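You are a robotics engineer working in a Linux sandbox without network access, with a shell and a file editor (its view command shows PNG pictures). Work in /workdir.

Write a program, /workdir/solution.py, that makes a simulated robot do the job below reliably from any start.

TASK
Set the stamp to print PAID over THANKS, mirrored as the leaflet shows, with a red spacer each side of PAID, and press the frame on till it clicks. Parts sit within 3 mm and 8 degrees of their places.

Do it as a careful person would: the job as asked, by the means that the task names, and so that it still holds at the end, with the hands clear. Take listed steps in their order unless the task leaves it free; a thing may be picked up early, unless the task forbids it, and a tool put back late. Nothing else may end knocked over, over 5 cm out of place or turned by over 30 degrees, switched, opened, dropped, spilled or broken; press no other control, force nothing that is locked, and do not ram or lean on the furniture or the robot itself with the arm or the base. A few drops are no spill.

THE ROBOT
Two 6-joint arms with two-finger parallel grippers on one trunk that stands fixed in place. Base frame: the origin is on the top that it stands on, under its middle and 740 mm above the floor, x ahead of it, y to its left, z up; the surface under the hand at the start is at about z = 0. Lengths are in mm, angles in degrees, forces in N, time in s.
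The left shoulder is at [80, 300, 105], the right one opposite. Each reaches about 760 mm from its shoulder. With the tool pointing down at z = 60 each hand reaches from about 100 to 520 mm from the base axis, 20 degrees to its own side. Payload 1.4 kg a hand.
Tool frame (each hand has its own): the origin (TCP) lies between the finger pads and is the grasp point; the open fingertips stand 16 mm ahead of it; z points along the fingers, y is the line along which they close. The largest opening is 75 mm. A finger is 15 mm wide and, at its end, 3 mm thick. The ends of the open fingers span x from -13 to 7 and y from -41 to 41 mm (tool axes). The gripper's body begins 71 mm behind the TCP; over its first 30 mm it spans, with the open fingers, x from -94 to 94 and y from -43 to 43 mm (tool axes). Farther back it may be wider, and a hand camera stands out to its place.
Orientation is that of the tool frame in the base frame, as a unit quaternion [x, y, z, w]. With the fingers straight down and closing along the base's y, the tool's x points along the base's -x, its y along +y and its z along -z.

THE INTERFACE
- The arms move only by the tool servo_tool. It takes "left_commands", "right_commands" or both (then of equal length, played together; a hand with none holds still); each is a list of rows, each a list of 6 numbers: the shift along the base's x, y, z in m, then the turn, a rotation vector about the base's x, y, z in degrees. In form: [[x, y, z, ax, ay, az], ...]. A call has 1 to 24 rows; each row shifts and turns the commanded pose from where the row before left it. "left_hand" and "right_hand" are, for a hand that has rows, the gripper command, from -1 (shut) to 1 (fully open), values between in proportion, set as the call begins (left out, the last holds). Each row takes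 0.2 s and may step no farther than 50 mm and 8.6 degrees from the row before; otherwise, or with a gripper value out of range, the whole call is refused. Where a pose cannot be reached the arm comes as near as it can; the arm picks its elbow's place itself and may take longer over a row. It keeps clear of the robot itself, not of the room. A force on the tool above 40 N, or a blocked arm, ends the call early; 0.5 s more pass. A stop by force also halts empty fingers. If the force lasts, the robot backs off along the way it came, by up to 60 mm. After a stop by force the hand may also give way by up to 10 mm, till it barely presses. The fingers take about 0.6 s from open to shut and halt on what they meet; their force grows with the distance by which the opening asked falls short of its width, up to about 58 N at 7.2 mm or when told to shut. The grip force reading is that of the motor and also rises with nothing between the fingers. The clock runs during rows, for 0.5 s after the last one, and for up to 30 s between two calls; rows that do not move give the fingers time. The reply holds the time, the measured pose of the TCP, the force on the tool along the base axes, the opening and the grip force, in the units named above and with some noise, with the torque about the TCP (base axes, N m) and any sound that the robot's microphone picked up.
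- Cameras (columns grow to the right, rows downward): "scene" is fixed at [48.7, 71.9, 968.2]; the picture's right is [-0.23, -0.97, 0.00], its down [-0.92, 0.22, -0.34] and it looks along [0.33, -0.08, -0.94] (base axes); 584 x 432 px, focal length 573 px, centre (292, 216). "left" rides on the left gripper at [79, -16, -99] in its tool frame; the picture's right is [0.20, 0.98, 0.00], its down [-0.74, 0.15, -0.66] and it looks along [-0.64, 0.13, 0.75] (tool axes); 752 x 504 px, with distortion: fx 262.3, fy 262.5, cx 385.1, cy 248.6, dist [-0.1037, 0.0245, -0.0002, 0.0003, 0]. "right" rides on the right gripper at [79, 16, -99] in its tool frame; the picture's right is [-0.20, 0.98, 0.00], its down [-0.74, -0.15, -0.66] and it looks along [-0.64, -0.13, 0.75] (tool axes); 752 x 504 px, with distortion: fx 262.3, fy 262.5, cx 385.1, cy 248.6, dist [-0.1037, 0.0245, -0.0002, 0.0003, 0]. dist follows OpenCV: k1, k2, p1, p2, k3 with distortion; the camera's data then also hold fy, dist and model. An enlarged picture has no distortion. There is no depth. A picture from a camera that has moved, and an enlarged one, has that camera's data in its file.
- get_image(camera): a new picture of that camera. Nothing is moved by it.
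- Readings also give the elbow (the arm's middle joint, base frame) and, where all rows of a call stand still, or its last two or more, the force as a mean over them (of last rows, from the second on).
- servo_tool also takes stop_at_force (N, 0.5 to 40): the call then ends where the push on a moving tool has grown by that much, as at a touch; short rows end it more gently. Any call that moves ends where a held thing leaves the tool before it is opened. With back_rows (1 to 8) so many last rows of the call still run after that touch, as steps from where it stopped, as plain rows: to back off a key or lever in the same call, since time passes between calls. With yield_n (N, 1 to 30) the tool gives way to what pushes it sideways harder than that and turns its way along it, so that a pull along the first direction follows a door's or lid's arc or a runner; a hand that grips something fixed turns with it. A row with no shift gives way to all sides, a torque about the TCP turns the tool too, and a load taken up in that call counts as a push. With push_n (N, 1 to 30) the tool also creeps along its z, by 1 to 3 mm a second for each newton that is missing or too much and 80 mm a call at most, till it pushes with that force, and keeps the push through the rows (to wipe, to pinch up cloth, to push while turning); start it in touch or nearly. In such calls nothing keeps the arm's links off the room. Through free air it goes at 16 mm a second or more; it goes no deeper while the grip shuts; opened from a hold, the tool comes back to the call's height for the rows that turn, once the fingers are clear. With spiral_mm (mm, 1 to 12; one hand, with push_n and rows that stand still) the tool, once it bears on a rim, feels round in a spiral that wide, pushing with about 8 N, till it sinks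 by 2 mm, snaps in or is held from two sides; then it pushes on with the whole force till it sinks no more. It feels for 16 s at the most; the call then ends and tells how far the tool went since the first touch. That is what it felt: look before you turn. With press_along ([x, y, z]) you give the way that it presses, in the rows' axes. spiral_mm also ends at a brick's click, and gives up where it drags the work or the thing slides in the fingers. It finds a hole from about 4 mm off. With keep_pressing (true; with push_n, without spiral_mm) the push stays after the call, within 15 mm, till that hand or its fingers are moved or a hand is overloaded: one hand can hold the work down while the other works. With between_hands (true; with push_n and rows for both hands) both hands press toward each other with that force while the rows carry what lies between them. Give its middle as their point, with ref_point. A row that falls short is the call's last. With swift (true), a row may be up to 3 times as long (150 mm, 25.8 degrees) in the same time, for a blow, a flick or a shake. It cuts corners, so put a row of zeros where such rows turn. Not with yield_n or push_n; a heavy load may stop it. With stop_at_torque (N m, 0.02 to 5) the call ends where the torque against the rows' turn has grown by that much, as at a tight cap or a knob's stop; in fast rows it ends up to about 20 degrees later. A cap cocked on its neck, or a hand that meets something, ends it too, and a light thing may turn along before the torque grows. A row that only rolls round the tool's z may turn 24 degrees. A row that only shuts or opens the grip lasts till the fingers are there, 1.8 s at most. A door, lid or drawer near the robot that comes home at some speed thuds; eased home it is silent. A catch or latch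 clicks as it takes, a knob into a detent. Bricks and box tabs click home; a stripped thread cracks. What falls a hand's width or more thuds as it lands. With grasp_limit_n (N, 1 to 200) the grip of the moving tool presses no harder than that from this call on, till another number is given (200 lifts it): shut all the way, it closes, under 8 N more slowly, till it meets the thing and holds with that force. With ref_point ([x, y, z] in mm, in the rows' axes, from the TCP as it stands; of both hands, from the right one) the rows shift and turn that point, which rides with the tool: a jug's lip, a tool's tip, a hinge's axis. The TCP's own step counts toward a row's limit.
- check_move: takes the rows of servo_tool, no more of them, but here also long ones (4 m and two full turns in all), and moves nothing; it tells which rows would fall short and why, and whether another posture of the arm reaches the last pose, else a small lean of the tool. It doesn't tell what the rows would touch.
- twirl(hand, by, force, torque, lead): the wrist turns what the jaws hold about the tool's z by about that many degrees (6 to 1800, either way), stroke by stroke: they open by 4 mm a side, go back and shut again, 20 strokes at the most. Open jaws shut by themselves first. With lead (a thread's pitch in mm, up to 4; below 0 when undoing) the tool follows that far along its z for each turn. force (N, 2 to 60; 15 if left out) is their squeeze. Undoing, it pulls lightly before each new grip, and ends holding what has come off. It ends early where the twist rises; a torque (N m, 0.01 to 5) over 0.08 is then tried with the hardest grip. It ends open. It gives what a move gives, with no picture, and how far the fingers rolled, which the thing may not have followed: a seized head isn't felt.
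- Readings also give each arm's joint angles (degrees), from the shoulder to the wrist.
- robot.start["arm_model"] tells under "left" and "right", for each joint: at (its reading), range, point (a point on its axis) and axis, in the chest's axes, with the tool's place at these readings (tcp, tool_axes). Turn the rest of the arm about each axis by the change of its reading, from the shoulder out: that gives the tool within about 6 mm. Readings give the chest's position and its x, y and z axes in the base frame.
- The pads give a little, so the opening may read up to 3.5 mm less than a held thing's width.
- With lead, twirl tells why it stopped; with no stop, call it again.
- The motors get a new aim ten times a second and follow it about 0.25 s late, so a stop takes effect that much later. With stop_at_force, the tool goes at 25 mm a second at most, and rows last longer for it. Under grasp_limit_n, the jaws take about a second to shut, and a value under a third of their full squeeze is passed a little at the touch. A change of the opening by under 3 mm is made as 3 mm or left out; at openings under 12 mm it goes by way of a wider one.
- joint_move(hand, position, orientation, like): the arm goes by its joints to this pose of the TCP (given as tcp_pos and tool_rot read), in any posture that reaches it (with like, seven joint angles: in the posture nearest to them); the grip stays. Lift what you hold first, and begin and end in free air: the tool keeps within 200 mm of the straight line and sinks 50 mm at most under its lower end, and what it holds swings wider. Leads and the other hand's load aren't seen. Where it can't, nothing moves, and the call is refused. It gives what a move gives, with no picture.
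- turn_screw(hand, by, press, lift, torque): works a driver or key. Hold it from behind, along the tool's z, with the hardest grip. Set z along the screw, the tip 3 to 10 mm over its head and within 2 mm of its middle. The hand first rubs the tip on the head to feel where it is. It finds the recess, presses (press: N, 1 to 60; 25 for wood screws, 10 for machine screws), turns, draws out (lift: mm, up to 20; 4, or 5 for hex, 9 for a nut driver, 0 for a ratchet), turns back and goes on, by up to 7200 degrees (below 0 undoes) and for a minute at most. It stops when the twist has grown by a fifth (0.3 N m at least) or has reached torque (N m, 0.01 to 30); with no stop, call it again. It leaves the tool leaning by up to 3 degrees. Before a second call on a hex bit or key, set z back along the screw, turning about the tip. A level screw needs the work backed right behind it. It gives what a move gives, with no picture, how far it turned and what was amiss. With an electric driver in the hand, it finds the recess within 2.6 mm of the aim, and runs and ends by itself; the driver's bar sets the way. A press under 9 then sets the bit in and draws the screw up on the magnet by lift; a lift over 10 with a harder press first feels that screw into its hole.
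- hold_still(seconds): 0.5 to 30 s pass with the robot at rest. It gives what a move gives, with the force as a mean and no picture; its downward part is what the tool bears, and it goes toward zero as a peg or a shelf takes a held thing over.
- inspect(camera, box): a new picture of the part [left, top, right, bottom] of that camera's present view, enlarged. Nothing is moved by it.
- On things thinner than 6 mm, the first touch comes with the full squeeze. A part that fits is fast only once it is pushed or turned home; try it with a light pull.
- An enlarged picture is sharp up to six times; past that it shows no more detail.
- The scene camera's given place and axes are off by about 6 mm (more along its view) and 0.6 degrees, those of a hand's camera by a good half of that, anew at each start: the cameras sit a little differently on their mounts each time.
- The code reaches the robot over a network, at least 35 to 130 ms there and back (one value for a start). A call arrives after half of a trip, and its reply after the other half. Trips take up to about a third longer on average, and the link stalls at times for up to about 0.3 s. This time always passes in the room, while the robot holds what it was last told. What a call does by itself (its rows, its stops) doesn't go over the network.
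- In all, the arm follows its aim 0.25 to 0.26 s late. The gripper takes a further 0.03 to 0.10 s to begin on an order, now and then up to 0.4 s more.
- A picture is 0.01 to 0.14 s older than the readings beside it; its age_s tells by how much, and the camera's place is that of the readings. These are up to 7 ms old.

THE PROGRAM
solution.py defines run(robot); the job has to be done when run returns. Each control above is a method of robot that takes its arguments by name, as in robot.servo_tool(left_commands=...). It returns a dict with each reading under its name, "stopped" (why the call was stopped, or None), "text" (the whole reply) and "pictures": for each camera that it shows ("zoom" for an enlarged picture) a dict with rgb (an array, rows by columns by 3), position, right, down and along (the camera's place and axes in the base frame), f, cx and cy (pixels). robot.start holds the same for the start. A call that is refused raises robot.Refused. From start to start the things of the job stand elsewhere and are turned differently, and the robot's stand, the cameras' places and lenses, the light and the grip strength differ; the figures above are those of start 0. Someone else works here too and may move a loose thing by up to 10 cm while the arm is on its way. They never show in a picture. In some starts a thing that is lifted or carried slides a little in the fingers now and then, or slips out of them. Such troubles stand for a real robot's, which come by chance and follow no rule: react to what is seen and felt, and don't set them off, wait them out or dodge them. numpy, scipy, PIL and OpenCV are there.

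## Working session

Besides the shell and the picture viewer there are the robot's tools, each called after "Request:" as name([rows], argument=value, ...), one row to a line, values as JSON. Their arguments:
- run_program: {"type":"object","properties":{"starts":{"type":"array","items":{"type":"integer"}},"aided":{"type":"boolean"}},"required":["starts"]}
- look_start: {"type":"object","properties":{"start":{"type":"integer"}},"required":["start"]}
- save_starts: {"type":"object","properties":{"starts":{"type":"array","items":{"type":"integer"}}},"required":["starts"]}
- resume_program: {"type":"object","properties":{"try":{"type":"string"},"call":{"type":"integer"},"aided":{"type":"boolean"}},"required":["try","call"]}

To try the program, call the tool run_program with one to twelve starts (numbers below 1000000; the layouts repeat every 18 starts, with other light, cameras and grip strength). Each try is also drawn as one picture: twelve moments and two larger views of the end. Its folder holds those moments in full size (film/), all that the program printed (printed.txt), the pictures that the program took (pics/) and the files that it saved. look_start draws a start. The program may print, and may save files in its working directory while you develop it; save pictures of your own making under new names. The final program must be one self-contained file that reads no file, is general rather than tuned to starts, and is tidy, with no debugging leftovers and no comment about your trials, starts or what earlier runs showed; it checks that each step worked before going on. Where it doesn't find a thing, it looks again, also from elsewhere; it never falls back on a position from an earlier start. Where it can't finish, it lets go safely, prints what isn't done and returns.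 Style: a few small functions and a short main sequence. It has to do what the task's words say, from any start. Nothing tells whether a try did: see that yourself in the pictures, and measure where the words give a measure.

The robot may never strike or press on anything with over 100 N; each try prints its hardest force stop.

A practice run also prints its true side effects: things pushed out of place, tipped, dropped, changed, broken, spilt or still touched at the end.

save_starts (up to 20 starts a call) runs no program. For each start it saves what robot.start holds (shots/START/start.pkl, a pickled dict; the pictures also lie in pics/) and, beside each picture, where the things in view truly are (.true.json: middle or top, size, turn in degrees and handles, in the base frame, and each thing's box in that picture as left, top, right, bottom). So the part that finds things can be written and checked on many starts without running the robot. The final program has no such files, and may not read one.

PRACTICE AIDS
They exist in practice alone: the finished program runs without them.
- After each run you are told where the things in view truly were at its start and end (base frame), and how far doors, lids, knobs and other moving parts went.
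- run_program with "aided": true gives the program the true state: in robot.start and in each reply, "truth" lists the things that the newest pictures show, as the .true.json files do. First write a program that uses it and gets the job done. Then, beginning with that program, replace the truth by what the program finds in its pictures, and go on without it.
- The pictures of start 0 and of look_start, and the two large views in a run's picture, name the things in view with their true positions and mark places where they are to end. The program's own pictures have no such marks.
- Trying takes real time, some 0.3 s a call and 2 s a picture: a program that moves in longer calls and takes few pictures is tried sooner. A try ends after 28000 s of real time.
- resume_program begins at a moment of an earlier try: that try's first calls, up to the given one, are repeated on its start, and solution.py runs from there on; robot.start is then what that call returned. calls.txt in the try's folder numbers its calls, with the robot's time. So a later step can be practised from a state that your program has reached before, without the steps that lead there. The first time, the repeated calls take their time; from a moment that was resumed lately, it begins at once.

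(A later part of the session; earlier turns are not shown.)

```bash
cd /workdir; cat src/a_geo.py src/b_shapes.py src/c_vision.py
```

```text
from contextlib import suppress
from functools import lru_cache
from itertools import product

import cv2
import numpy as np
from numpy.linalg import inv, norm
from scipy.spatial.transform import Rotation


class Setback(Exception):
    """A step did not work."""


class OutOfReach(Setback):
    """This arm cannot do the step."""


class Slip(Setback):
    """The held thing has left the fingers."""


class Lost(Exception):
    """The job cannot be finished."""


# ---------------------------------------------------------------- geometry (mm, degrees)


def rot(x=0.0, y=0.0, z=0.0):
    """The rotation with this rotation vector."""
    return cv2.Rodrigues(np.radians([x, y, z], dtype=float))[0]


def rotvec(R):
    return Rotation.from_matrix(R[:3, :3]).as_rotvec(degrees=True)


def pose(p=(0, 0, 0), R=np.eye(3)):
    T = np.eye(4)
    T[:3, :3], T[:3, 3] = R, p
    return T


def turn(x=0.0, y=0.0, z=0.0):
    return pose(R=rot(x, y, z))


def raised(T, height):
    return pose((0, 0, height)) @ T


def apply(T, points):
    return np.asarray(points, float) @ T[:3, :3].T + T[:3, 3]


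def nudge(T, d):
    return T @ pose(d[:3], rot(*d[3:]))


def offset(A, B):
    """Shift and turn from pose A to pose B, in A's axes."""
    M = inv(A) @ B
    return np.r_[M[:3, 3], rotvec(M)]


def unit(v):
    return v / (norm(v, axis=-1, keepdims=True) + 1e-9)


def apart(a, b):
    return norm(a[:2] - b[:2])


def heading(v):
    return np.degrees(np.arctan2(v[1], v[0]))


def aligning(a, b):
    """The least rotation that takes direction a to direction b."""
    axis = np.cross(a, b)
    return rot(*unit(axis) * np.degrees(np.arctan2(norm(axis), np.dot(a, b))))


def box(x, y, z):
    """A box from its ranges, as rows of least and greatest corner."""
    return np.sort(np.array([x, y, z], float).T, axis=0)


def lattice_points(corners, pitch):
    """Points on a box's faces, at most this far apart."""
    points = np.array(list(product(*(np.linspace(a, b, int((b - a) / pitch) + 2) for a, b in corners.T))))
    return points[(points[:, None] == corners).any((1, 2))]


def hidden(points, eye, boxes):
    """Which points one of the boxes hides from the eye."""
    ray = (eye - points + 1e-9)[:, None]
    a, b = ((boxes[:, 0] + .1) - points[:, None]) / ray, ((boxes[:, 1] - .1) - points[:, None]) / ray
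    return (np.maximum(np.minimum(a, b).max(2), 0) < np.minimum(np.maximum(a, b).min(2), 1)).any(1)


# ---------------------------------------------------------------- the parts

SPACER, UNREAD, MOUNT, FRAME = "spacer", "unread block", "mount", "frame"
BEND = [(np.sin(a), np.cos(a)) for a in np.radians(np.arange(0, 181, 30))]
S_HALF = [(0, 0), (1.5, .35), (2.8, 1.2), (3.35, 2.5), (2.9, 3.8), (1.6, 4.7), (0, 5), (-1.8, 4.6), (-3.1, 3.4)]
GLYPHS = {  # middle lines of the 2 mm strokes, mirrored, as seen on an upright block
    "P": [[(3.2, -5), (3.2, 5)] + [(-.5 - 3 * s, 2.15 + 2.85 * c) for s, c in BEND] + [(3.2, -.7)]],
    "A": [[(-4, -5), (0, 5), (4, -5)], [(-2.7, -1.8), (2.7, -1.8)]],
    "I": [[(0, -5), (0, 5)]],
    "D": [[(3.6, -5), (3.6, 5)] + [(.8 - 4.45 * s, 5 * c) for s, c in BEND] + [(3.6, -5)]],
    "T": [[(-4, 5), (4, 5)], [(0, -5), (0, 5)]],
    "H": [[(-3.5, -5), (-3.5, 5)], [(3.5, -5), (3.5, 5)], [(-3.5, 0), (3.5, 0)]],
    "N": [[(-3.4, 5), (-3.4, -5), (3.4, 5), (3.4, -5)]],
    "K": [[(3.2, -5), (3.2, 5)], [(-3.3, 5), (3.2, -1.2)], [(-3.8, -5), (.9, .9)]],
    "S": [S_HALF, [(-x, -y) for x, y in S_HALF]],
    "L": [[(3.1, 5), (3.1, -5), (-3.3, -5)]],
    "E": [[(-3.2, 5), (3.4, 5), (3.4, -5), (-3.2, -5)], [(-2.3, 0), (3.4, 0)]],
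}
X, Y, Z = np.eye(3)


def strokes(letter):
    return np.array([pair for line in GLYPHS.get(letter, []) for pair in zip(line, line[1:])], float)


def stroke_distance(points, letter):
    a, b = strokes(letter).transpose(1, 0, 2)
    d = points[..., None, :2] - a
    t = np.clip((d * (b - a)).sum(-1) / ((b - a) ** 2).sum(-1), 0, 1)
    return norm(d - t[..., None] * (b - a), axis=-1).min(-1)


def along(a, b, step):
    """The middles of equal parts of a line, and one part as a vector."""
    n = max(1, round(norm(b - a) / step))
    return [(a + (b - a) * (i + .5) / n, (b - a) / n) for i in range(n)]


def box_edges(corners, step, bevel):
    """Edge samples of a box with bevelled ends: place, run, two lines, three face normals."""
    axes = np.eye(3)
    for i, j, k in ((0, 1, 2), (1, 2, 0), (2, 0, 1)):
        for a, b in ((0, 0), (0, 1), (1, 0), (1, 1)):
            base = axes[j] * corners[a, j] + axes[k] * corners[b, k]
            one, other, cut = axes[j] * (2 * a - 1), axes[k] * (2 * b - 1), bevel * (i < 2)
            for p, run in along(base + axes[i] * (corners[0, i] + 1), base + axes[i] * (corners[1, i] - 1), step):
                yield p, run, p - cut * other, p - cut * one, one, one + other, other


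def glyph_edges(letter, step):
    """Edge samples, as in box_edges, of the raised letter."""
    for a, b in strokes(letter):
        for p, run in along(np.r_[a, 14], np.r_[b, 14], step):
            for side in (np.cross(unit(run), Z), np.cross(Z, unit(run))):
                if stroke_distance(p + 1.6 * side, letter) > 1.4:
                    yield p + side - Z, run, p + side, p + side - 2 * Z, Z, side, 0 * Z


class Shape:
    """The edges of a part made of boxes."""

    def __init__(self, boxes, step, bevel=1.0, letter=None):
        self.boxes = self.own_boxes = np.array(boxes)
        self.rows = self.own_rows = np.array([*(e for b in boxes for e in box_edges(b, step, bevel)), *glyph_edges(letter, step)])
        self.radius = norm(self.boxes, axis=2).max()
        self.size = np.ptp(self.boxes, (0, 1))
        self.points = lattice_points(np.array([self.boxes.min((0, 1)), self.boxes.max((0, 1))]), 9)

    def fill(self, parts):
        """From now on it looks as it does with these parts in it."""
        self.boxes = np.vstack([self.own_boxes] + [p.shape.boxes + p.place for p in parts])
        self.rows = np.vstack([self.own_rows] + [p.shape.rows + np.outer([1, 0, 1, 1, 0, 0, 0], p.place) for p in parts])

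    def edges(self, eye):
        """What the eye sees: places, runs, the two lines of each edge and how plain each line is."""
        rows = self.rows[~hidden(self.rows[:, 0], eye, self.boxes)]
        front = (((eye - rows[:, :1]) * rows[:, 4:]).sum(2) > 0).astype(int)
        weight = np.array([0, 1, .35])[front[:, :2] + front[:, 1:]]
        seen = weight.any(1)
        return rows[seen, 0], rows[seen, 1], rows[seen, 2:4], weight[seen]


def bars(length, rail, bar, z):
    """The two end bars, two rails and middle bar that both the mount and the frame have."""
    return [box((-length, length), (-bar, bar), z)] + [
        b for s in (-1, 1) for b in (box((s * length, s * 54), (-29, 29), z),
                                     box((-length, length), (s * rail, s * 29), z))]


SHAPES = {name: Shape([box((-7, 7), (-7.6, 7.6), (-12, 12))], 1.6, letter=name) for name in [*GLYPHS, UNREAD]}
SHAPES[SPACER] = Shape([box((-7, 7), (-7.6, 7.6), (-10.5, 10.5))], 1.6)
SHAPES[MOUNT] = Shape(bars(42.9, 23.75, 7.25, (-9, 0)) + [box((-54, 54), (-29, 29), (-35, -9))], 4, .85)
SHAPES[FRAME] = Shape(bars(43.2, 24.05, 6.95, (-4.4, 4.4)), 4, .95)
GRID = np.stack(np.meshgrid(np.arange(-9, 9.1, .5), np.arange(-9, 9.1, .5), [13]), -1)[:, :, 0]
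TEMPLATES = {name: np.clip(1.7 - stroke_distance(GRID[5:-5, 6:-6], name), 0, 1).astype("f4") for name in GLYPHS}


class Thing:
    """A part and its pose."""

    def __init__(self, name, T):
        self.name, self.T = name, T

    shape = property(lambda self: SHAPES[self.name or UNREAD])
    place = property(lambda self: self.T[:3, 3])
    points = property(lambda self: apply(self.T, self.shape.points))
    foot = property(lambda self: self.points[:, 2].min())
    upright = property(lambda self: self.T[2, 2] > .9)
    width = property(lambda self: self.shape.size[abs(self.T[1, :3]).argmax()])  # along y, the line of a grip

    def likenesses(self):
        """The poses in which it looks the same."""
        flips = [turn(), turn(x=180)] if self.name == SPACER else [turn()]
        turns = [turn(), turn(z=180)] if self.name in (*"HINS", SPACER, FRAME, MOUNT, UNREAD) else [turn()]
        return [self.T @ flip @ half for flip in flips for half in turns]

# ---------------------------------------------------------------- seeing


def camera_pose(picture):
    return pose(picture["position"], rot(*rotvec(np.array([picture["right"], picture["down"], picture["along"]]).T)))


class View:
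    """A hand camera's picture, with the camera's place."""

    def __init__(self, picture, T, screens=()):
        self.T, self.eye, self.to_camera = T, T[:3, 3], inv(T)
        self.picture, self.screens = picture, list(screens)  # screens: (pose, boxes) of what stands in the way
        self.f = np.array([picture["f"], picture.get("fy", picture["f"])])
        self.centre = np.array([picture["cx"], picture["cy"]]) - .5
        self.k1, self.k2 = picture.get("dist", (0, 0))[:2]
        self.size = np.array(picture["rgb"].shape[1::-1])
        r, g, b = cv2.split(np.log(cv2.GaussianBlur(picture["rgb"].astype("f4"), (0, 0), .8) + 12))
        self.image = cv2.merge([g, 3 * ((r + b) / 2 - g), r - b])  # brightness, lack of green, warmth

    def pixels(self, points):
        q = apply(self.to_camera, points)
        x = q[..., :2] / np.maximum(q[..., 2:], 1)
        r = np.minimum((x * x).sum(-1, keepdims=True), 5)
        return self.centre + self.f * x * (1 + self.k1 * r + self.k2 * r * r)

    def rays(self, uv):
        x = seen = (uv - self.centre) / self.f
        for _ in range(8):
            r = (x * x).sum(-1, keepdims=True)
            x = seen / (1 + self.k1 * r + self.k2 * r * r)
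        return unit(x @ self.T[:3, :2].T + self.T[:3, 2])

    def scale(self, point):
        """Pixels a millimetre at this point."""
        return norm(self.pixels(point + self.T[:3, 0]) - self.pixels(point))

    def sample(self, uv, image=None):
        image = self.image if image is None else image
        values = cv2.remap(image, uv.reshape(len(uv), -1, 2).astype("f4"), None, cv2.INTER_LINEAR,
                           borderMode=cv2.BORDER_REPLICATE)
        return values.reshape(uv.shape[:-1] + image.shape[2:])

    def shows(self, points):
        uv = self.pixels(points)
        seen = ((uv > 3) & (uv < self.size - 4)).all(-1)
        for T, boxes in self.screens:
            seen &= ~hidden(apply(inv(T), points), apply(inv(T), self.eye), boxes)
        return seen


def edge_peaks(view, lines, weight, run, normal, spread):
    """Offsets along the normals at which the picture has an edge, with their strengths."""
    steps, half = np.linspace(-3 * spread - 1, 3 * spread + 1, 33), max(1, spread / 3)
    across = (steps[:, None] + [-half, half])[:, :, None, None] * normal[:, None, None, None, None]
    lengthwise = np.linspace(-.5, .5, 7)[:, None] * run[:, None, None, None, None]
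    colour = view.sample(view.pixels(lines)[:, :, None, None, None] + across + lengthwise).mean(4)
    contrast = np.sqrt(norm(colour[:, :, :, 1] - colour[:, :, :, 0], axis=3) + .02) - .2
    g = np.maximum((contrast * weight[..., None]).sum(1), 0)
    left, mid, right = g[:, :-2], g[:, 1:-1], g[:, 2:]
    between = np.clip((right - left) / (2 * (2 * mid - left - right) + 1e-9), -.5, .5) * (steps[1] - steps[0])
    return steps[1:-1] + between, (mid / (g.max(1, keepdims=True) + .05)) ** 2 * ((mid > left) & (mid >= right))


def fit(view, shape, T, spreads=None, slack=(10, 10, 10, 4, 4, 4)):
    """Pull a pose onto the picture's edges. Gives the pose and the share of edges that were found."""
    start, prior, share = T, np.diag(1 / np.square(slack)), 0
    for spread in spreads or (1.5, 1, .6, .4, .25, .15)[0 if shape.radius > 30 else 2:]:
        spread = max(spread * view.scale(T[:3, 3]), .6)
        points, runs, lines, weight = shape.edges(apply(inv(T), view.eye))
        seen = view.shows(apply(T, points))
        if seen.mean() < .25:
            return T, 0
        points, runs, lines, weight = points[seen], runs[seen], lines[seen], weight[seen]
        uv = view.pixels(apply(T, points))
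        run = view.pixels(apply(T, points + runs)) - uv
        normal = unit(run[:, ::-1] * [-1, 1])
        J = np.stack([((view.pixels(apply(nudge(T, e / 100), points)) - uv) * normal).sum(1) * 100
                      for e in np.eye(6)], 1)
        places, strength = edge_peaks(view, apply(T, lines), weight, run, normal, spread)
        worth = weight.max(1) * norm(run, axis=1) / norm(run, axis=1).mean()
        step = np.zeros(6)
        for _ in range(5):
            w = strength * np.exp(-.5 * ((places - (J @ step)[:, None]) / spread) ** 2)
            aim, found = (w * places).sum(1) / (w.sum(1) + 1e-9), w.sum(1) / (w.sum(1) + .15)
            k = found * worth / (2 * spread ** 2)
            step = np.linalg.solve(J.T @ (J * k[:, None]) + prior, J.T @ (k * aim) + prior @ offset(T, start))
        T, share = nudge(T, step), np.average(found, weights=worth) / .85
    return T, share


def search(view, shape, poses, reach, cell):
    """Slide each pose across the picture to where its edges agree best. The best come first."""
    centre = poses[0][:3, 3]
    pitch, mid = view.scale(centre) * cell, view.pixels(centre)
    r = int(reach / cell)
    n = int(1.4 * shape.radius / cell) + r
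    ticks = np.arange(-n, n + 1) * pitch
    crop = view.sample(mid + np.stack(np.meshgrid(ticks, ticks), -1), cv2.GaussianBlur(view.image, (0, 0), pitch / 2))
    gx, gy = cv2.Sobel(crop, -1, 1, 0) / 4, cv2.Sobel(crop, -1, 0, 1) / 4
    layers = []
    for a in np.arange(12) * np.pi / 12:
        c, s = float(np.cos(a)), float(np.sin(a))
        edge = np.maximum(norm(gx * c + gy * s, axis=2) - norm(gy * c - gx * s, axis=2), 0)
        layers.append(cv2.GaussianBlur(edge / (edge + .1), (0, 0), .8))
    windows = np.lib.stride_tricks.sliding_window_view(np.array(layers), (2 * r + 1, 2 * r + 1), (1, 2))
    results = []
    for T in poses:
        _, runs, lines, weight = shape.edges(apply(inv(T), view.eye))
        points = lines[np.arange(len(lines)), weight.argmax(1)]
        uv = view.pixels(apply(T, points))
        run = view.pixels(apply(T, points + runs)) - uv
        layer = np.rint(np.arctan2(run[:, 0], -run[:, 1]) * 12 / np.pi).astype(int) % 12
        u, v = np.clip(np.rint((uv - mid) / pitch).astype(int) + n - r, 0, 2 * (n - r)).T
        worth = (weight.max(1) * norm(run, axis=1) * (.05 + view.shows(apply(T, points)))).astype("f4")
        scores = np.tensordot(worth / worth.sum(), windows[layer, v, u], 1)
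        row, column = np.unravel_index(scores.argmax(), scores.shape)
        results.append((scores.max(), pose(view.T[:3, :2] @ [column - r, row - r] * cell) @ T))
    return [T for _, T in sorted(results, key=lambda result: -result[0])]


def ink_map(view, point):
    """How much darker than their surroundings strokes of a letter's width are."""
    width = int(3.2 * view.scale(point)) * 2 + 1
    return cv2.morphologyEx(view.image[..., 0], cv2.MORPH_BLACKHAT, np.ones((width, width), "u1"))


def read_letter(view, ink, T):
    """The letter on the block's +z end: agreement, name and the pose in which it is upright."""
    results = []
    for quarter in range(4):
        turned = T @ turn(z=90 * quarter)
        face = view.sample(view.pixels(apply(turned, GRID)), ink)
        for name, template in TEMPLATES.items():
            _, score, _, (u, v) = cv2.minMaxLoc(cv2.matchTemplate(face, template, cv2.TM_CCOEFF_NORMED))
            results.append((score * min(1, face.std() / .12), name, turned @ pose(((u - 6) / 2, (v - 5) / 2, 0))))
    return max(results, key=lambda result: result[0])


def name_block(view, ink, T):
    """Work out what a box-shaped fit is. Gives a score, the name and the pose."""
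    T = T if (view.eye - T[:3, 3]) @ T[:3, 2] > 0 else T @ turn(x=180)
    eye = unit(apply(inv(T), view.eye))
    agreement, name, upright = read_letter(view, ink, T)
    results = []
    if agreement > .55 and eye[2] > .3:
        upright, share = fit(view, SHAPES[name], upright)
        results.append((share + read_letter(view, ink, upright)[0] - .8, name, upright))
    T, share = fit(view, SHAPES[UNREAD], T, (.25, .15))
    end = GRID[10:-10, 10:-10]
    sides = [(end * [1, 2, 0] + [0, 0, 7 * np.sign(eye[0])])[..., [2, 0, 1]],
             (end * [1, 2, 0] + [0, 0, 8 * np.sign(eye[1])])[..., [0, 2, 1]]]
    on_end, on_side = (np.percentile(view.sample(view.pixels(apply(T, p)), ink), 85)
                       for p in (end, sides[int(abs(eye[1]) > abs(eye[0]))]))
    doubt = .05 + .3 * (on_side > .25) + .15 * (abs(T[2, 2]) > .5)
    return results + [(share - doubt, UNREAD, T if on_end > .3 else T @ turn(x=180))]


def resting_poses(view, point, rests, yaws, scales=(1, .94, 1.06)):
    return [pose(view.eye + (point - view.eye) * s, rot(z=yaw) @ rest) for s in scales for rest in rests for yaw in yaws]


def identify(view, kind, point):
    """The name and pose of the thing near this point; no name if nothing fits."""
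    shape, ink, results = SHAPES[kind], ink_map(view, point), []
    large = kind in (MOUNT, FRAME)
    for rests in ([np.eye(3)], [rot(x=90), rot(y=90)])[:2 - large]:
        poses = resting_poses(view, point, rests, range(0, 360 if kind == MOUNT else 180, 5 if large else 10))
        for T in search(view, shape, poses, *((24, 1.5) if large else (9, .7)))[:4]:
            T, share = fit(view, shape, T)
            results += name_block(view, ink, T) if kind == UNREAD else [(share, kind, T)]
    score, name, T = max(results, key=lambda result: result[0])
    if score < (.48 if large else .7) or abs(T[2, :3]).max() < .98 or abs(T[2, 3] - point[2]) > 25:
        return None, pose(point)
    return name, T @ turn(x=180) if name == SPACER and T[2, 2] < -.5 else T


def follow(view, thing, reach, slack=(10, 10, 10, 2, 2, 4)):
    """Find a thing again within this reach of where it was. Tells whether that worked."""
    large = thing.shape.radius > 30
    poses = [pose((thing.place - view.eye) * s) @ thing.T for s in ((0, -.07, .07) if reach > 10 else (0,))]
    fits = [fit(view, thing.shape, T, slack=slack) for T in search(view, thing.shape, poses, reach, 1 if large else .7)]
    T, share = max(fits, key=lambda result: result[1])
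    if reach > 10:
        T, share = fit(view, thing.shape, T, slack=slack)
    found = share > (.45 if large else .66)
    if found:
        thing.T = T
    return found
```

```bash
cd /workdir; cat src/d_arm.py src/e_ground.py
```

```text
# ---------------------------------------------------------------- the arms

DOWN = turn(y=180)
TIP = np.array([3.3, 0, 15.5])  # where a thing's middle line meets the fingers' ends
WRIST = (-44, 0, -165)
FOREARM = lattice_points(box((-150, 70), (-38, 38), (0, 100)), 20)  # from the wrist, x outward


@lru_cache(maxsize=None)
def hand_boxes(gap):
    """Slices of the fingers, the gripper's body and the camera."""
    fingers = [box((z - 22, 8), (s * gap / 2, s * (gap / 2 + np.interp(z, (-50, -14, 12), (25, 7.5, 4)))), (z - 4, z + 4))
               for z in range(12, -70, -8) for s in (-1, 1)]
    return np.array(fingers + [box((-94, 20), (-45, 45), (-170, -68)), box((60, 102), (-32, 32), (-125, -85))])


@lru_cache(maxsize=None)
def hand_points(gap):
    return np.vstack([lattice_points(corners, 9) for corners in hand_boxes(gap)])


def row(A, B):
    return [*(B[:3, 3] - A[:3, 3]) / 1000, *rotvec(B[:3, :3] @ A[:3, :3].T)]


def rows(poses):
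    return np.array([row(A, B) for A, B in zip(poses, poses[1:])])


class Chain:
    """An arm's joints."""

    def __init__(self, start, name):
        model, chest = start["arm_model"][name], pose(start["chest position"], np.transpose(start["chest axes"]))
        self.used = np.any(model["axis"], 1)
        self.axes = unit(np.array(model["axis"])[self.used] @ chest[:3, :3].T)
        self.points = apply(chest, model["point"])[self.used]
        self.home, self.limits = np.array(model["at"])[self.used], np.array(model["range"])[self.used]
        self.limits[2, 0] = 35  # a straighter elbow makes the hand unsteady
        self.tool = chest @ pose(model["tcp"], rot(*rotvec(np.transpose(model["tool_axes"]))))

    def forward(self, q):
        """The tool's pose and its Jacobian."""
        T, axes, points = np.eye(4), [], []
        for axis, point, angle in zip(self.axes, self.points, q - self.home):
            axes.append(T[:3, :3] @ axis)
            points.append(apply(T, point))
            R = rot(*axis * angle)
            T = T @ pose(point - R @ point, R)
        T = T @ self.tool
        return T, np.c_[np.radians(np.cross(axes, T[:3, 3] - points)), axes].T

    def bearing(self, T):
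        return heading(apply(T, WRIST) - self.points[0])

    def solve(self, T):
        """The joint angles for a pose and the least margin to their limits."""
        bearing, sense = self.bearing(T), self.axes[0, 2]
        q = np.array([sense * bearing, 15, 90, 70, 90, -sense * ((heading(T[:3, 1]) - bearing + 90) % 360 - 180)])
        for _ in range(15):
            reached, J = self.forward(q)
            error = np.multiply(row(reached, T), [1000, 1000, 1000, 1, 1, 1])
            if abs(error).max() < .02:
                return q, min((q - self.limits[:, 0]).min(), (self.limits[:, 1] - q).min())
            step = np.linalg.solve(J.T @ J + 1e-3 * np.eye(6), J.T @ error)
            q = q + step * min(1, 25 / abs(step).max())
        return q, -99


class Arm:
    """An arm with its gripper and camera. Its poses are the readings, levelled by what the camera has seen."""

    def __init__(self, robot, name):
        self.robot, self.name, self.chain = robot, name, Chain(robot.start, name)
        self.foot, self.inward = self.chain.points[0] * [1, 1, 0], -np.sign(self.chain.points[0, 1])
        self.load = None  # what it holds, posed in the tool's axes
        self.read(robot.start)
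        self.given_camera = inv(self.reading) @ camera_pose(robot.start["pictures"][name])
        self.camera, self.tilts = self.given_camera, []  # tilts: (place, what the readings lack there)
        self.wide = View(robot.start["pictures"][name], self.camera)

    def read(self, reply):
        position, quaternion = reply[f"{self.name}_tcp_pos"], reply[f"{self.name}_tool_rot"]
        self.reading = pose(position, Rotation.from_quat(quaternion).as_matrix())
        self.joints = np.array(reply[f"{self.name}_joint angles"])[self.chain.used]
        self.gap, self.force = reply[f"{self.name}_finger_gap"], np.array(reply[f"{self.name}_ft_force"])
        if self.load and self.gap < self.load.width - 6:
            name, self.load = self.load.name, None
            raise Slip(f"the {name} is not in the fingers")
        return reply

    def levelling(self, T):
        swing = rot(z=self.chain.bearing(T))
        _, tilt = min(self.tilts, key=lambda entry: apart(entry[0], T[:3, 3]), default=(None, np.eye(3)))
        return swing @ tilt @ swing.T

    def as_read(self, T):
        return pose(T[:3, 3], self.levelling(T).T @ T[:3, :3])

    @property
    def pose(self):
        return pose(self.reading[:3, 3], self.levelling(self.reading) @ self.reading[:3, :3])

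    def level(self, thing):
        """Learn the hand's true tilt here from a thing that rests on the table, and set its pose right."""
        before, here, swing = self.pose, self.reading[:3, 3], rot(z=self.chain.bearing(self.reading))
        up = thing.T[:3, abs(thing.T[2, :3]).argmax()]
        tilt = swing.T @ aligning(up * np.sign(up[2]), Z) @ self.levelling(self.reading) @ swing
        self.tilts = [entry for entry in self.tilts if apart(entry[0], here) > 60] + [(here, tilt)]
        thing.T = self.pose @ inv(before) @ thing.T

    def carried(self):
        return Thing(self.load.name, self.pose @ self.load.T)

    def points(self, T, gap=None):
        """Points of the forearm and the hand at this pose: with its load, or open this wide."""
        held = [self.load.points] if self.load and gap is None else []
        return np.vstack([apply(pose(apply(T, WRIST), rot(z=self.chain.bearing(T))), FOREARM),
                          apply(T, np.vstack([hand_points(round(gap or self.gap))] + held))])

    def play(self, steps, gap=None, **options):
        if gap is not None:
            options[f"{self.name}_hand"] = float(np.clip(gap / 37.5 - 1, -1, 1))
        for i in range(0, len(steps), 24):
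            options[f"{self.name}_commands"] = np.array(steps[i:i + 24], float).tolist()
            reply = self.read(self.robot.servo_tool(**options))
            if reply["stopped"]:
                break
        return reply

    def grip(self, gap, **options):
        return self.play([[0] * 6] * 5, gap, **options)

    def move(self, T, step=20, **options):
        """In a straight line."""
        whole = np.array(row(self.reading, self.as_read(T)))
        n = int(max(norm(whole[:3]) * 1000 / step, norm(whole[3:]) / 6)) + 1
        return self.play([whole / n] * n, **options)

    def ease(self, *poses):
        """The least margin to the joints' limits at these poses."""
        return min(self.chain.solve(self.as_read(T))[1] for T in poses)

    def reaches(self, *poses):
        return self.ease(*poses) > 2

    def path(self, *poses):
        """Poses, a row apart, on the way by the joints from where the arm stands through these."""
        corners, way = [self.joints] + [self.chain.solve(self.as_read(T))[0] for T in poses], []
        for a, b in zip(corners, corners[1:]):
            for n in range(int(abs(b - a).max() / 6) + 1, 200):
                leg = [self.chain.forward(q)[0] for q in np.linspace(a, b, n + 1)]
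                if (norm(rows(leg).reshape(n, 2, 3), axis=2) < (.035, 8)).all():
                    break
            way += leg[bool(way):]
        return way

    def objection(self, *poses):
        """What the robot has against going through these poses, if anything."""
        way = self.path(*poses)
        way = [way[i] for i in np.unique(np.linspace(0, len(way) - 1, 25).round().astype(int))]
        return self.robot.check_move(**{f"{self.name}_commands": rows(way).tolist()})["text"].partition("fall short")[2]

    def polar(self, radius, bearing, height, lean=0, roll=0):
        """A pose about the arm's foot. The bearing counts toward the other arm, the lean is outward."""
        return (pose(self.foot) @ turn(z=bearing * self.inward) @ pose((radius, 0, height)) @ turn(y=-lean)
                @ turn(z=roll) @ DOWN)

    def hubs(self, T):
        """Poses from which to travel: high over this one, and drawn in toward the arm's foot."""
        radius, bearing = self.place_of(T[:3, 3])
        roll = (heading(T[:3, 1]) - heading(T[:3, 3] - self.foot) + 90) % 360 - 180
        return self.polar(np.clip(radius, 150, 290), bearing, 135, 0, np.clip(roll, -90, 90)), self.polar(165, bearing, 125, 18)

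    def place_of(self, point):
        """The radius and bearing of a point."""
        return norm((point - self.foot)[:2]), heading(point - self.foot) * self.inward

    def look(self, point=None, radius=0, hiding=False):
        """The whole picture, or an enlarged one that shows this far around a point."""
        if point is None:
            picture = self.robot.get_image(camera=self.name)["pictures"][self.name]
        else:
            point = apply(inv(self.pose), point)
            half = np.clip(radius * self.wide.scale(point), 42, 250) * np.array([1.49, 1])
            middle = np.clip(self.wide.pixels(point), half, self.wide.size - half)
            corners = np.r_[middle - half, middle + half].round().astype(int).tolist()
            picture = self.robot.inspect(camera=self.name, box=corners)["pictures"]["zoom"]
        self.reading = camera_pose(picture) @ inv(self.given_camera)
        return self.view(picture, hiding)

    def view(self, picture, hiding=False):
        screens = [(self.pose, hand_boxes(round(self.gap + 2 * bool(self.load)))[:-1])]
        if self.load and hiding:
            screens.append((self.pose @ self.load.T, self.load.shape.boxes))
        return View(picture, self.pose @ self.camera, screens)

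    def calibrate(self, views):
        """Place the camera by the fingertips, which are dark in all of these like views."""
        view = View(views[0].picture, self.given_camera)
        light, ticks, sides, wanted = np.exp(np.max([v.image[..., 0] for v in views], 0)), np.arange(-12, 12, .1), [], []
        for side in (-1, 1):
            tip = np.array([6.5, side * (self.gap / 2 + 1.6), 15])
            uv = view.pixels(tip) + np.stack(np.meshgrid(ticks, ticks), -1) * view.scale(tip)
            shade = view.sample(uv, light)
            dark = (shade < (np.percentile(shade, 3) + np.median(shade)) / 2).astype("u1")
            _, labels, stats, _ = cv2.connectedComponentsWithStats(dark)
            finger = 1 + stats[1:, cv2.CC_STAT_AREA].argmax()
            end = slice(stats[finger, cv2.CC_STAT_TOP], stats[finger, cv2.CC_STAT_TOP] + 12)
            ray = view.rays(uv[end][labels[end] == finger].mean(0))
            sides.append(np.eye(3) - np.outer(ray, ray))
            wanted.append(sides[-1] @ tip)
        self.camera = pose(np.linalg.solve(sum(sides), sum(wanted)), self.given_camera[:3, :3])
        self.wide = View(self.wide.picture, self.camera)


# ---------------------------------------------------------------- the table from above

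CELL = 2
TABLE = np.stack(np.meshgrid(np.arange(-250, 750, CELL), np.arange(-550, 550, CELL), [10], indexing="ij"), -1)[:, :, 0]
PLATES = (abs(abs(TABLE[..., :2] - (60, 0)) - (0, 300)) < (44, 108)).all(-1)  # on which the arms stand


def disc(radius):
    return cv2.getStructuringElement(cv2.MORPH_ELLIPSE, (int(radius / CELL) * 2 + 1,) * 2)


def morph(mask, operation, radius):
    return cv2.morphologyEx(mask.astype("u1"), operation, disc(radius)) > 0


def room(mask):
    """How far each cell is from the mask's edge."""
    return CELL * np.minimum(cv2.distanceTransform(mask.astype("u1"), cv2.DIST_L2, 5), 999)


def patches(mask):
    """The connected parts of a mask, each as a mask."""
    count, labels = cv2.connectedComponents(mask.astype("u1"))
    return (labels == i for i in range(1, count))


def cells(points):
    index = np.rint((points[..., :2] - TABLE[0, 0, :2]) / CELL).astype(int)
    return tuple(np.moveaxis(np.clip(index, 0, np.subtract(TABLE.shape[:2], 1)), -1, 0))


class Overhead:
    """A view laid flat on the table, sorted by colour into ground (table or board) and things."""

    def __init__(self, view):
        rays = unit(TABLE - view.eye)
        self.eye, self.steep = view.eye, -rays[..., 2]
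        seen = (self.steep > .48) & (rays @ view.T[:3, 2] > .45) & ~PLATES
        seen[seen] = view.shows(TABLE[seen])
        self.seen = morph(seen, cv2.MORPH_ERODE, 4)
        _, pink, warmth = cv2.split(view.sample(view.pixels(TABLE)))
        tint = pink / 3 - .12 * warmth
        values = np.sort(tint[self.seen])
        third = len(values) // 3
        self.tint = tint - values[third // 2 + (values[third:] - values[:-third]).argmin()]
        self.blue = self.seen & (warmth < np.percentile(warmth[self.seen & (self.tint < .02)], 20) - .5)
        self.other = morph(self.seen & (self.tint > .04) & ~self.blue, cv2.MORPH_CLOSE, 2)
        self.ground = self.seen & ~self.other & ~self.blue
        inner = morph(self.ground, cv2.MORPH_ERODE, 4)
        warmest, coldest = (s * cv2.dilate(np.where(inner, s * warmth, -9), disc(6)) for s in (1, -1))
        self.step = warmest - coldest > .3  # the board's edges

    def spots(self):
        """Patches of the size of a part: the likely kind and the middle of each, the nearest first."""
        large = morph(self.other, cv2.MORPH_OPEN, 17)
        frames = morph(morph(self.blue, cv2.MORPH_CLOSE, 14), cv2.MORPH_OPEN, 14)
        small = morph(self.other & ~morph(large | frames, cv2.MORPH_DILATE, 4), cv2.MORPH_OPEN, 4)
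        spots = []
        for kind, mask, least, most, height, rim in ((UNREAD, small, 130, 1500, 16, 6), (MOUNT, large, 4000, 16000, 32, 12),
                                                     (FRAME, frames, 4000, 9000, 10, 12)):
            for patch in patches(mask):
                middle, around = TABLE[patch].mean(0), morph(patch, cv2.MORPH_DILATE, rim) & ~patch
                if least < patch.sum() * CELL ** 2 < most and self.ground[around].mean() > .5 and self.steep[cells(middle)] > .6:
                    red = kind == UNREAD and np.median(self.tint[patch]) > .17
                    spots.append((SPACER if red else kind, at_height(self.eye, middle, height)))
        return sorted(spots, key=lambda spot: norm(spot[1] - self.eye))


def at_height(eye, point, height):
    return eye + (point - eye) * (eye[2] - height) / (eye[2] - point[2])


class Bench:
    """What the hands have seen of the table."""

    def __init__(self):
        self.things, self.tried, self.steep = [], [], np.zeros(TABLE.shape[:2])  # tried: where blocks were laid down
        self.ground, self.step = self.steep > 0, self.steep > 0

    def named(self, *names):
        return [thing for thing in self.things if thing.name in names]

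    def known(self, kind, point):
        """The thing that a spot is taken to be."""
        kinds = (kind,) if kind in (MOUNT, FRAME, SPACER) else (*GLYPHS, UNREAD)
        near = [t for t in self.named(*kinds) if apart(t.place, point) < 14 + t.shape.radius * .7]
        return min(near, key=lambda thing: apart(thing.place, point), default=None)

    def examine(self, arm, kind, point):
        """Enlarge a spot and note what it is."""
        name, T = identify(arm.look(point, SHAPES[kind].radius + 18), kind, point)
        old, new = self.known(kind, point), Thing(name, T)
        if name is None and (old or kind in (MOUNT, FRAME)):
            return None
        stale = [old] + self.named(*{name} & {MOUNT, FRAME}) + [t for t in self.named(None) if apart(t.place, point) < 25]
        self.things = [thing for thing in self.things if thing not in stale] + [new]
        return new if name else None

    def register(self, flat, spots):
        """Shift the things in view together onto their spots, for each arm's readings err in a way of their own."""
        things = [t for t in self.things if t.name != MOUNT and flat.steep[cells(t.place)] > .55]
        shifts = np.array([(point - t.place) * (1, 1, 0) for t in things for _, point in spots if apart(point, t.place) < 35])
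        agreeing = max((shifts[norm(shifts - shift, axis=1) < 7] for shift in sorted(shifts, key=norm)), key=len, default=[])
        for thing in things if len(agreeing) > 2 else []:
            thing.T = pose(agreeing.mean(0)) @ thing.T

    def scan(self, arm, near=None):
        """Bring up to date what the hand's camera shows. Gives the thing nearest to the point, looked at closely."""
        view = arm.look(hiding=True)
        flat = Overhead(view)
        spots = sorted(flat.spots(), key=lambda spot: 0 if near is None else apart(spot[1], near))
        self.register(flat, spots)
        first = self.examine(arm, *spots[0]) if spots else None
        if first:
            arm.level(first)
        flat = Overhead(arm.view(view.picture, hiding=True))
        better = flat.seen & (flat.steep > np.minimum(self.steep, .8))
        self.steep[better], self.ground[better], self.step[better] = flat.steep[better], flat.ground[better], flat.step[better]
        bare, found = room(flat.ground & (flat.steep > .6)) > 20, [first]
        for kind, point in flat.spots():
            thing = self.known(kind, point)
            if thing is None or thing not in found and thing.name == UNREAD and thing.upright:
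                thing = self.examine(arm, kind, point)
            elif thing not in found and kind not in (MOUNT, FRAME) and flat.steep[cells(point)] > .75:
                thing.T[:3, 3] = at_height(flat.eye, point, thing.place[2])
            found.append(thing)
        self.things = [t for t in self.things if t in found or t.name == MOUNT or not (
            bare[cells(t.place)] or any(f.name == t.name and apart(f.place, t.place) < 40 for f in filter(None, found)))]
        for large in self.named(MOUNT, FRAME):
            self.things = [t for t in self.things if t.name or (abs(apply(inv(large.T), t.place))[:2] > (58, 36)).any()]
        return first

    def solid(self):
        """Where large things stand, or nothing has been seen."""
        return morph(~self.ground, cv2.MORPH_OPEN, 42)

    def heights(self, margin, without=None):
        """How high things may stand in each cell. The leaflet ahead leans back."""
        heights = np.where(TABLE[..., 0] > 300, 2 * room(morph(self.solid(), cv2.MORPH_DILATE, margin)), 0).astype("f4")
        for thing in self.things:
            if thing is not without:
                outline = cv2.convexHull(np.stack(cells(thing.points)[::-1], 1).astype("i4"))
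                top = 53 if thing.name == MOUNT else np.ptp(thing.points[:, 2]) + 10
                layer = cv2.dilate(cv2.fillConvexPoly(0 * heights, outline, float(top)), disc(margin))
                heights = np.maximum(heights, layer)
        return heights


def trunk_room(points):
    """How far the points stay from the robot's trunk, which has a wide foot and reaches back as it rises."""
    x, y, z = points.T
    return (np.hypot(x - np.clip(x, -.33 * np.maximum(z - 80, 0), 0), y) - np.interp(z, (35, 50, 80), (50, 38, 30))).min()


def headroom(heights, points):
    """How far the points stay above the things."""
    below = heights[cells(points)]
    return np.where(below > 0, points[:, 2] - below, 99).min()


def clearance(heights, points):
    return min(headroom(heights, points), trunk_room(points))
```

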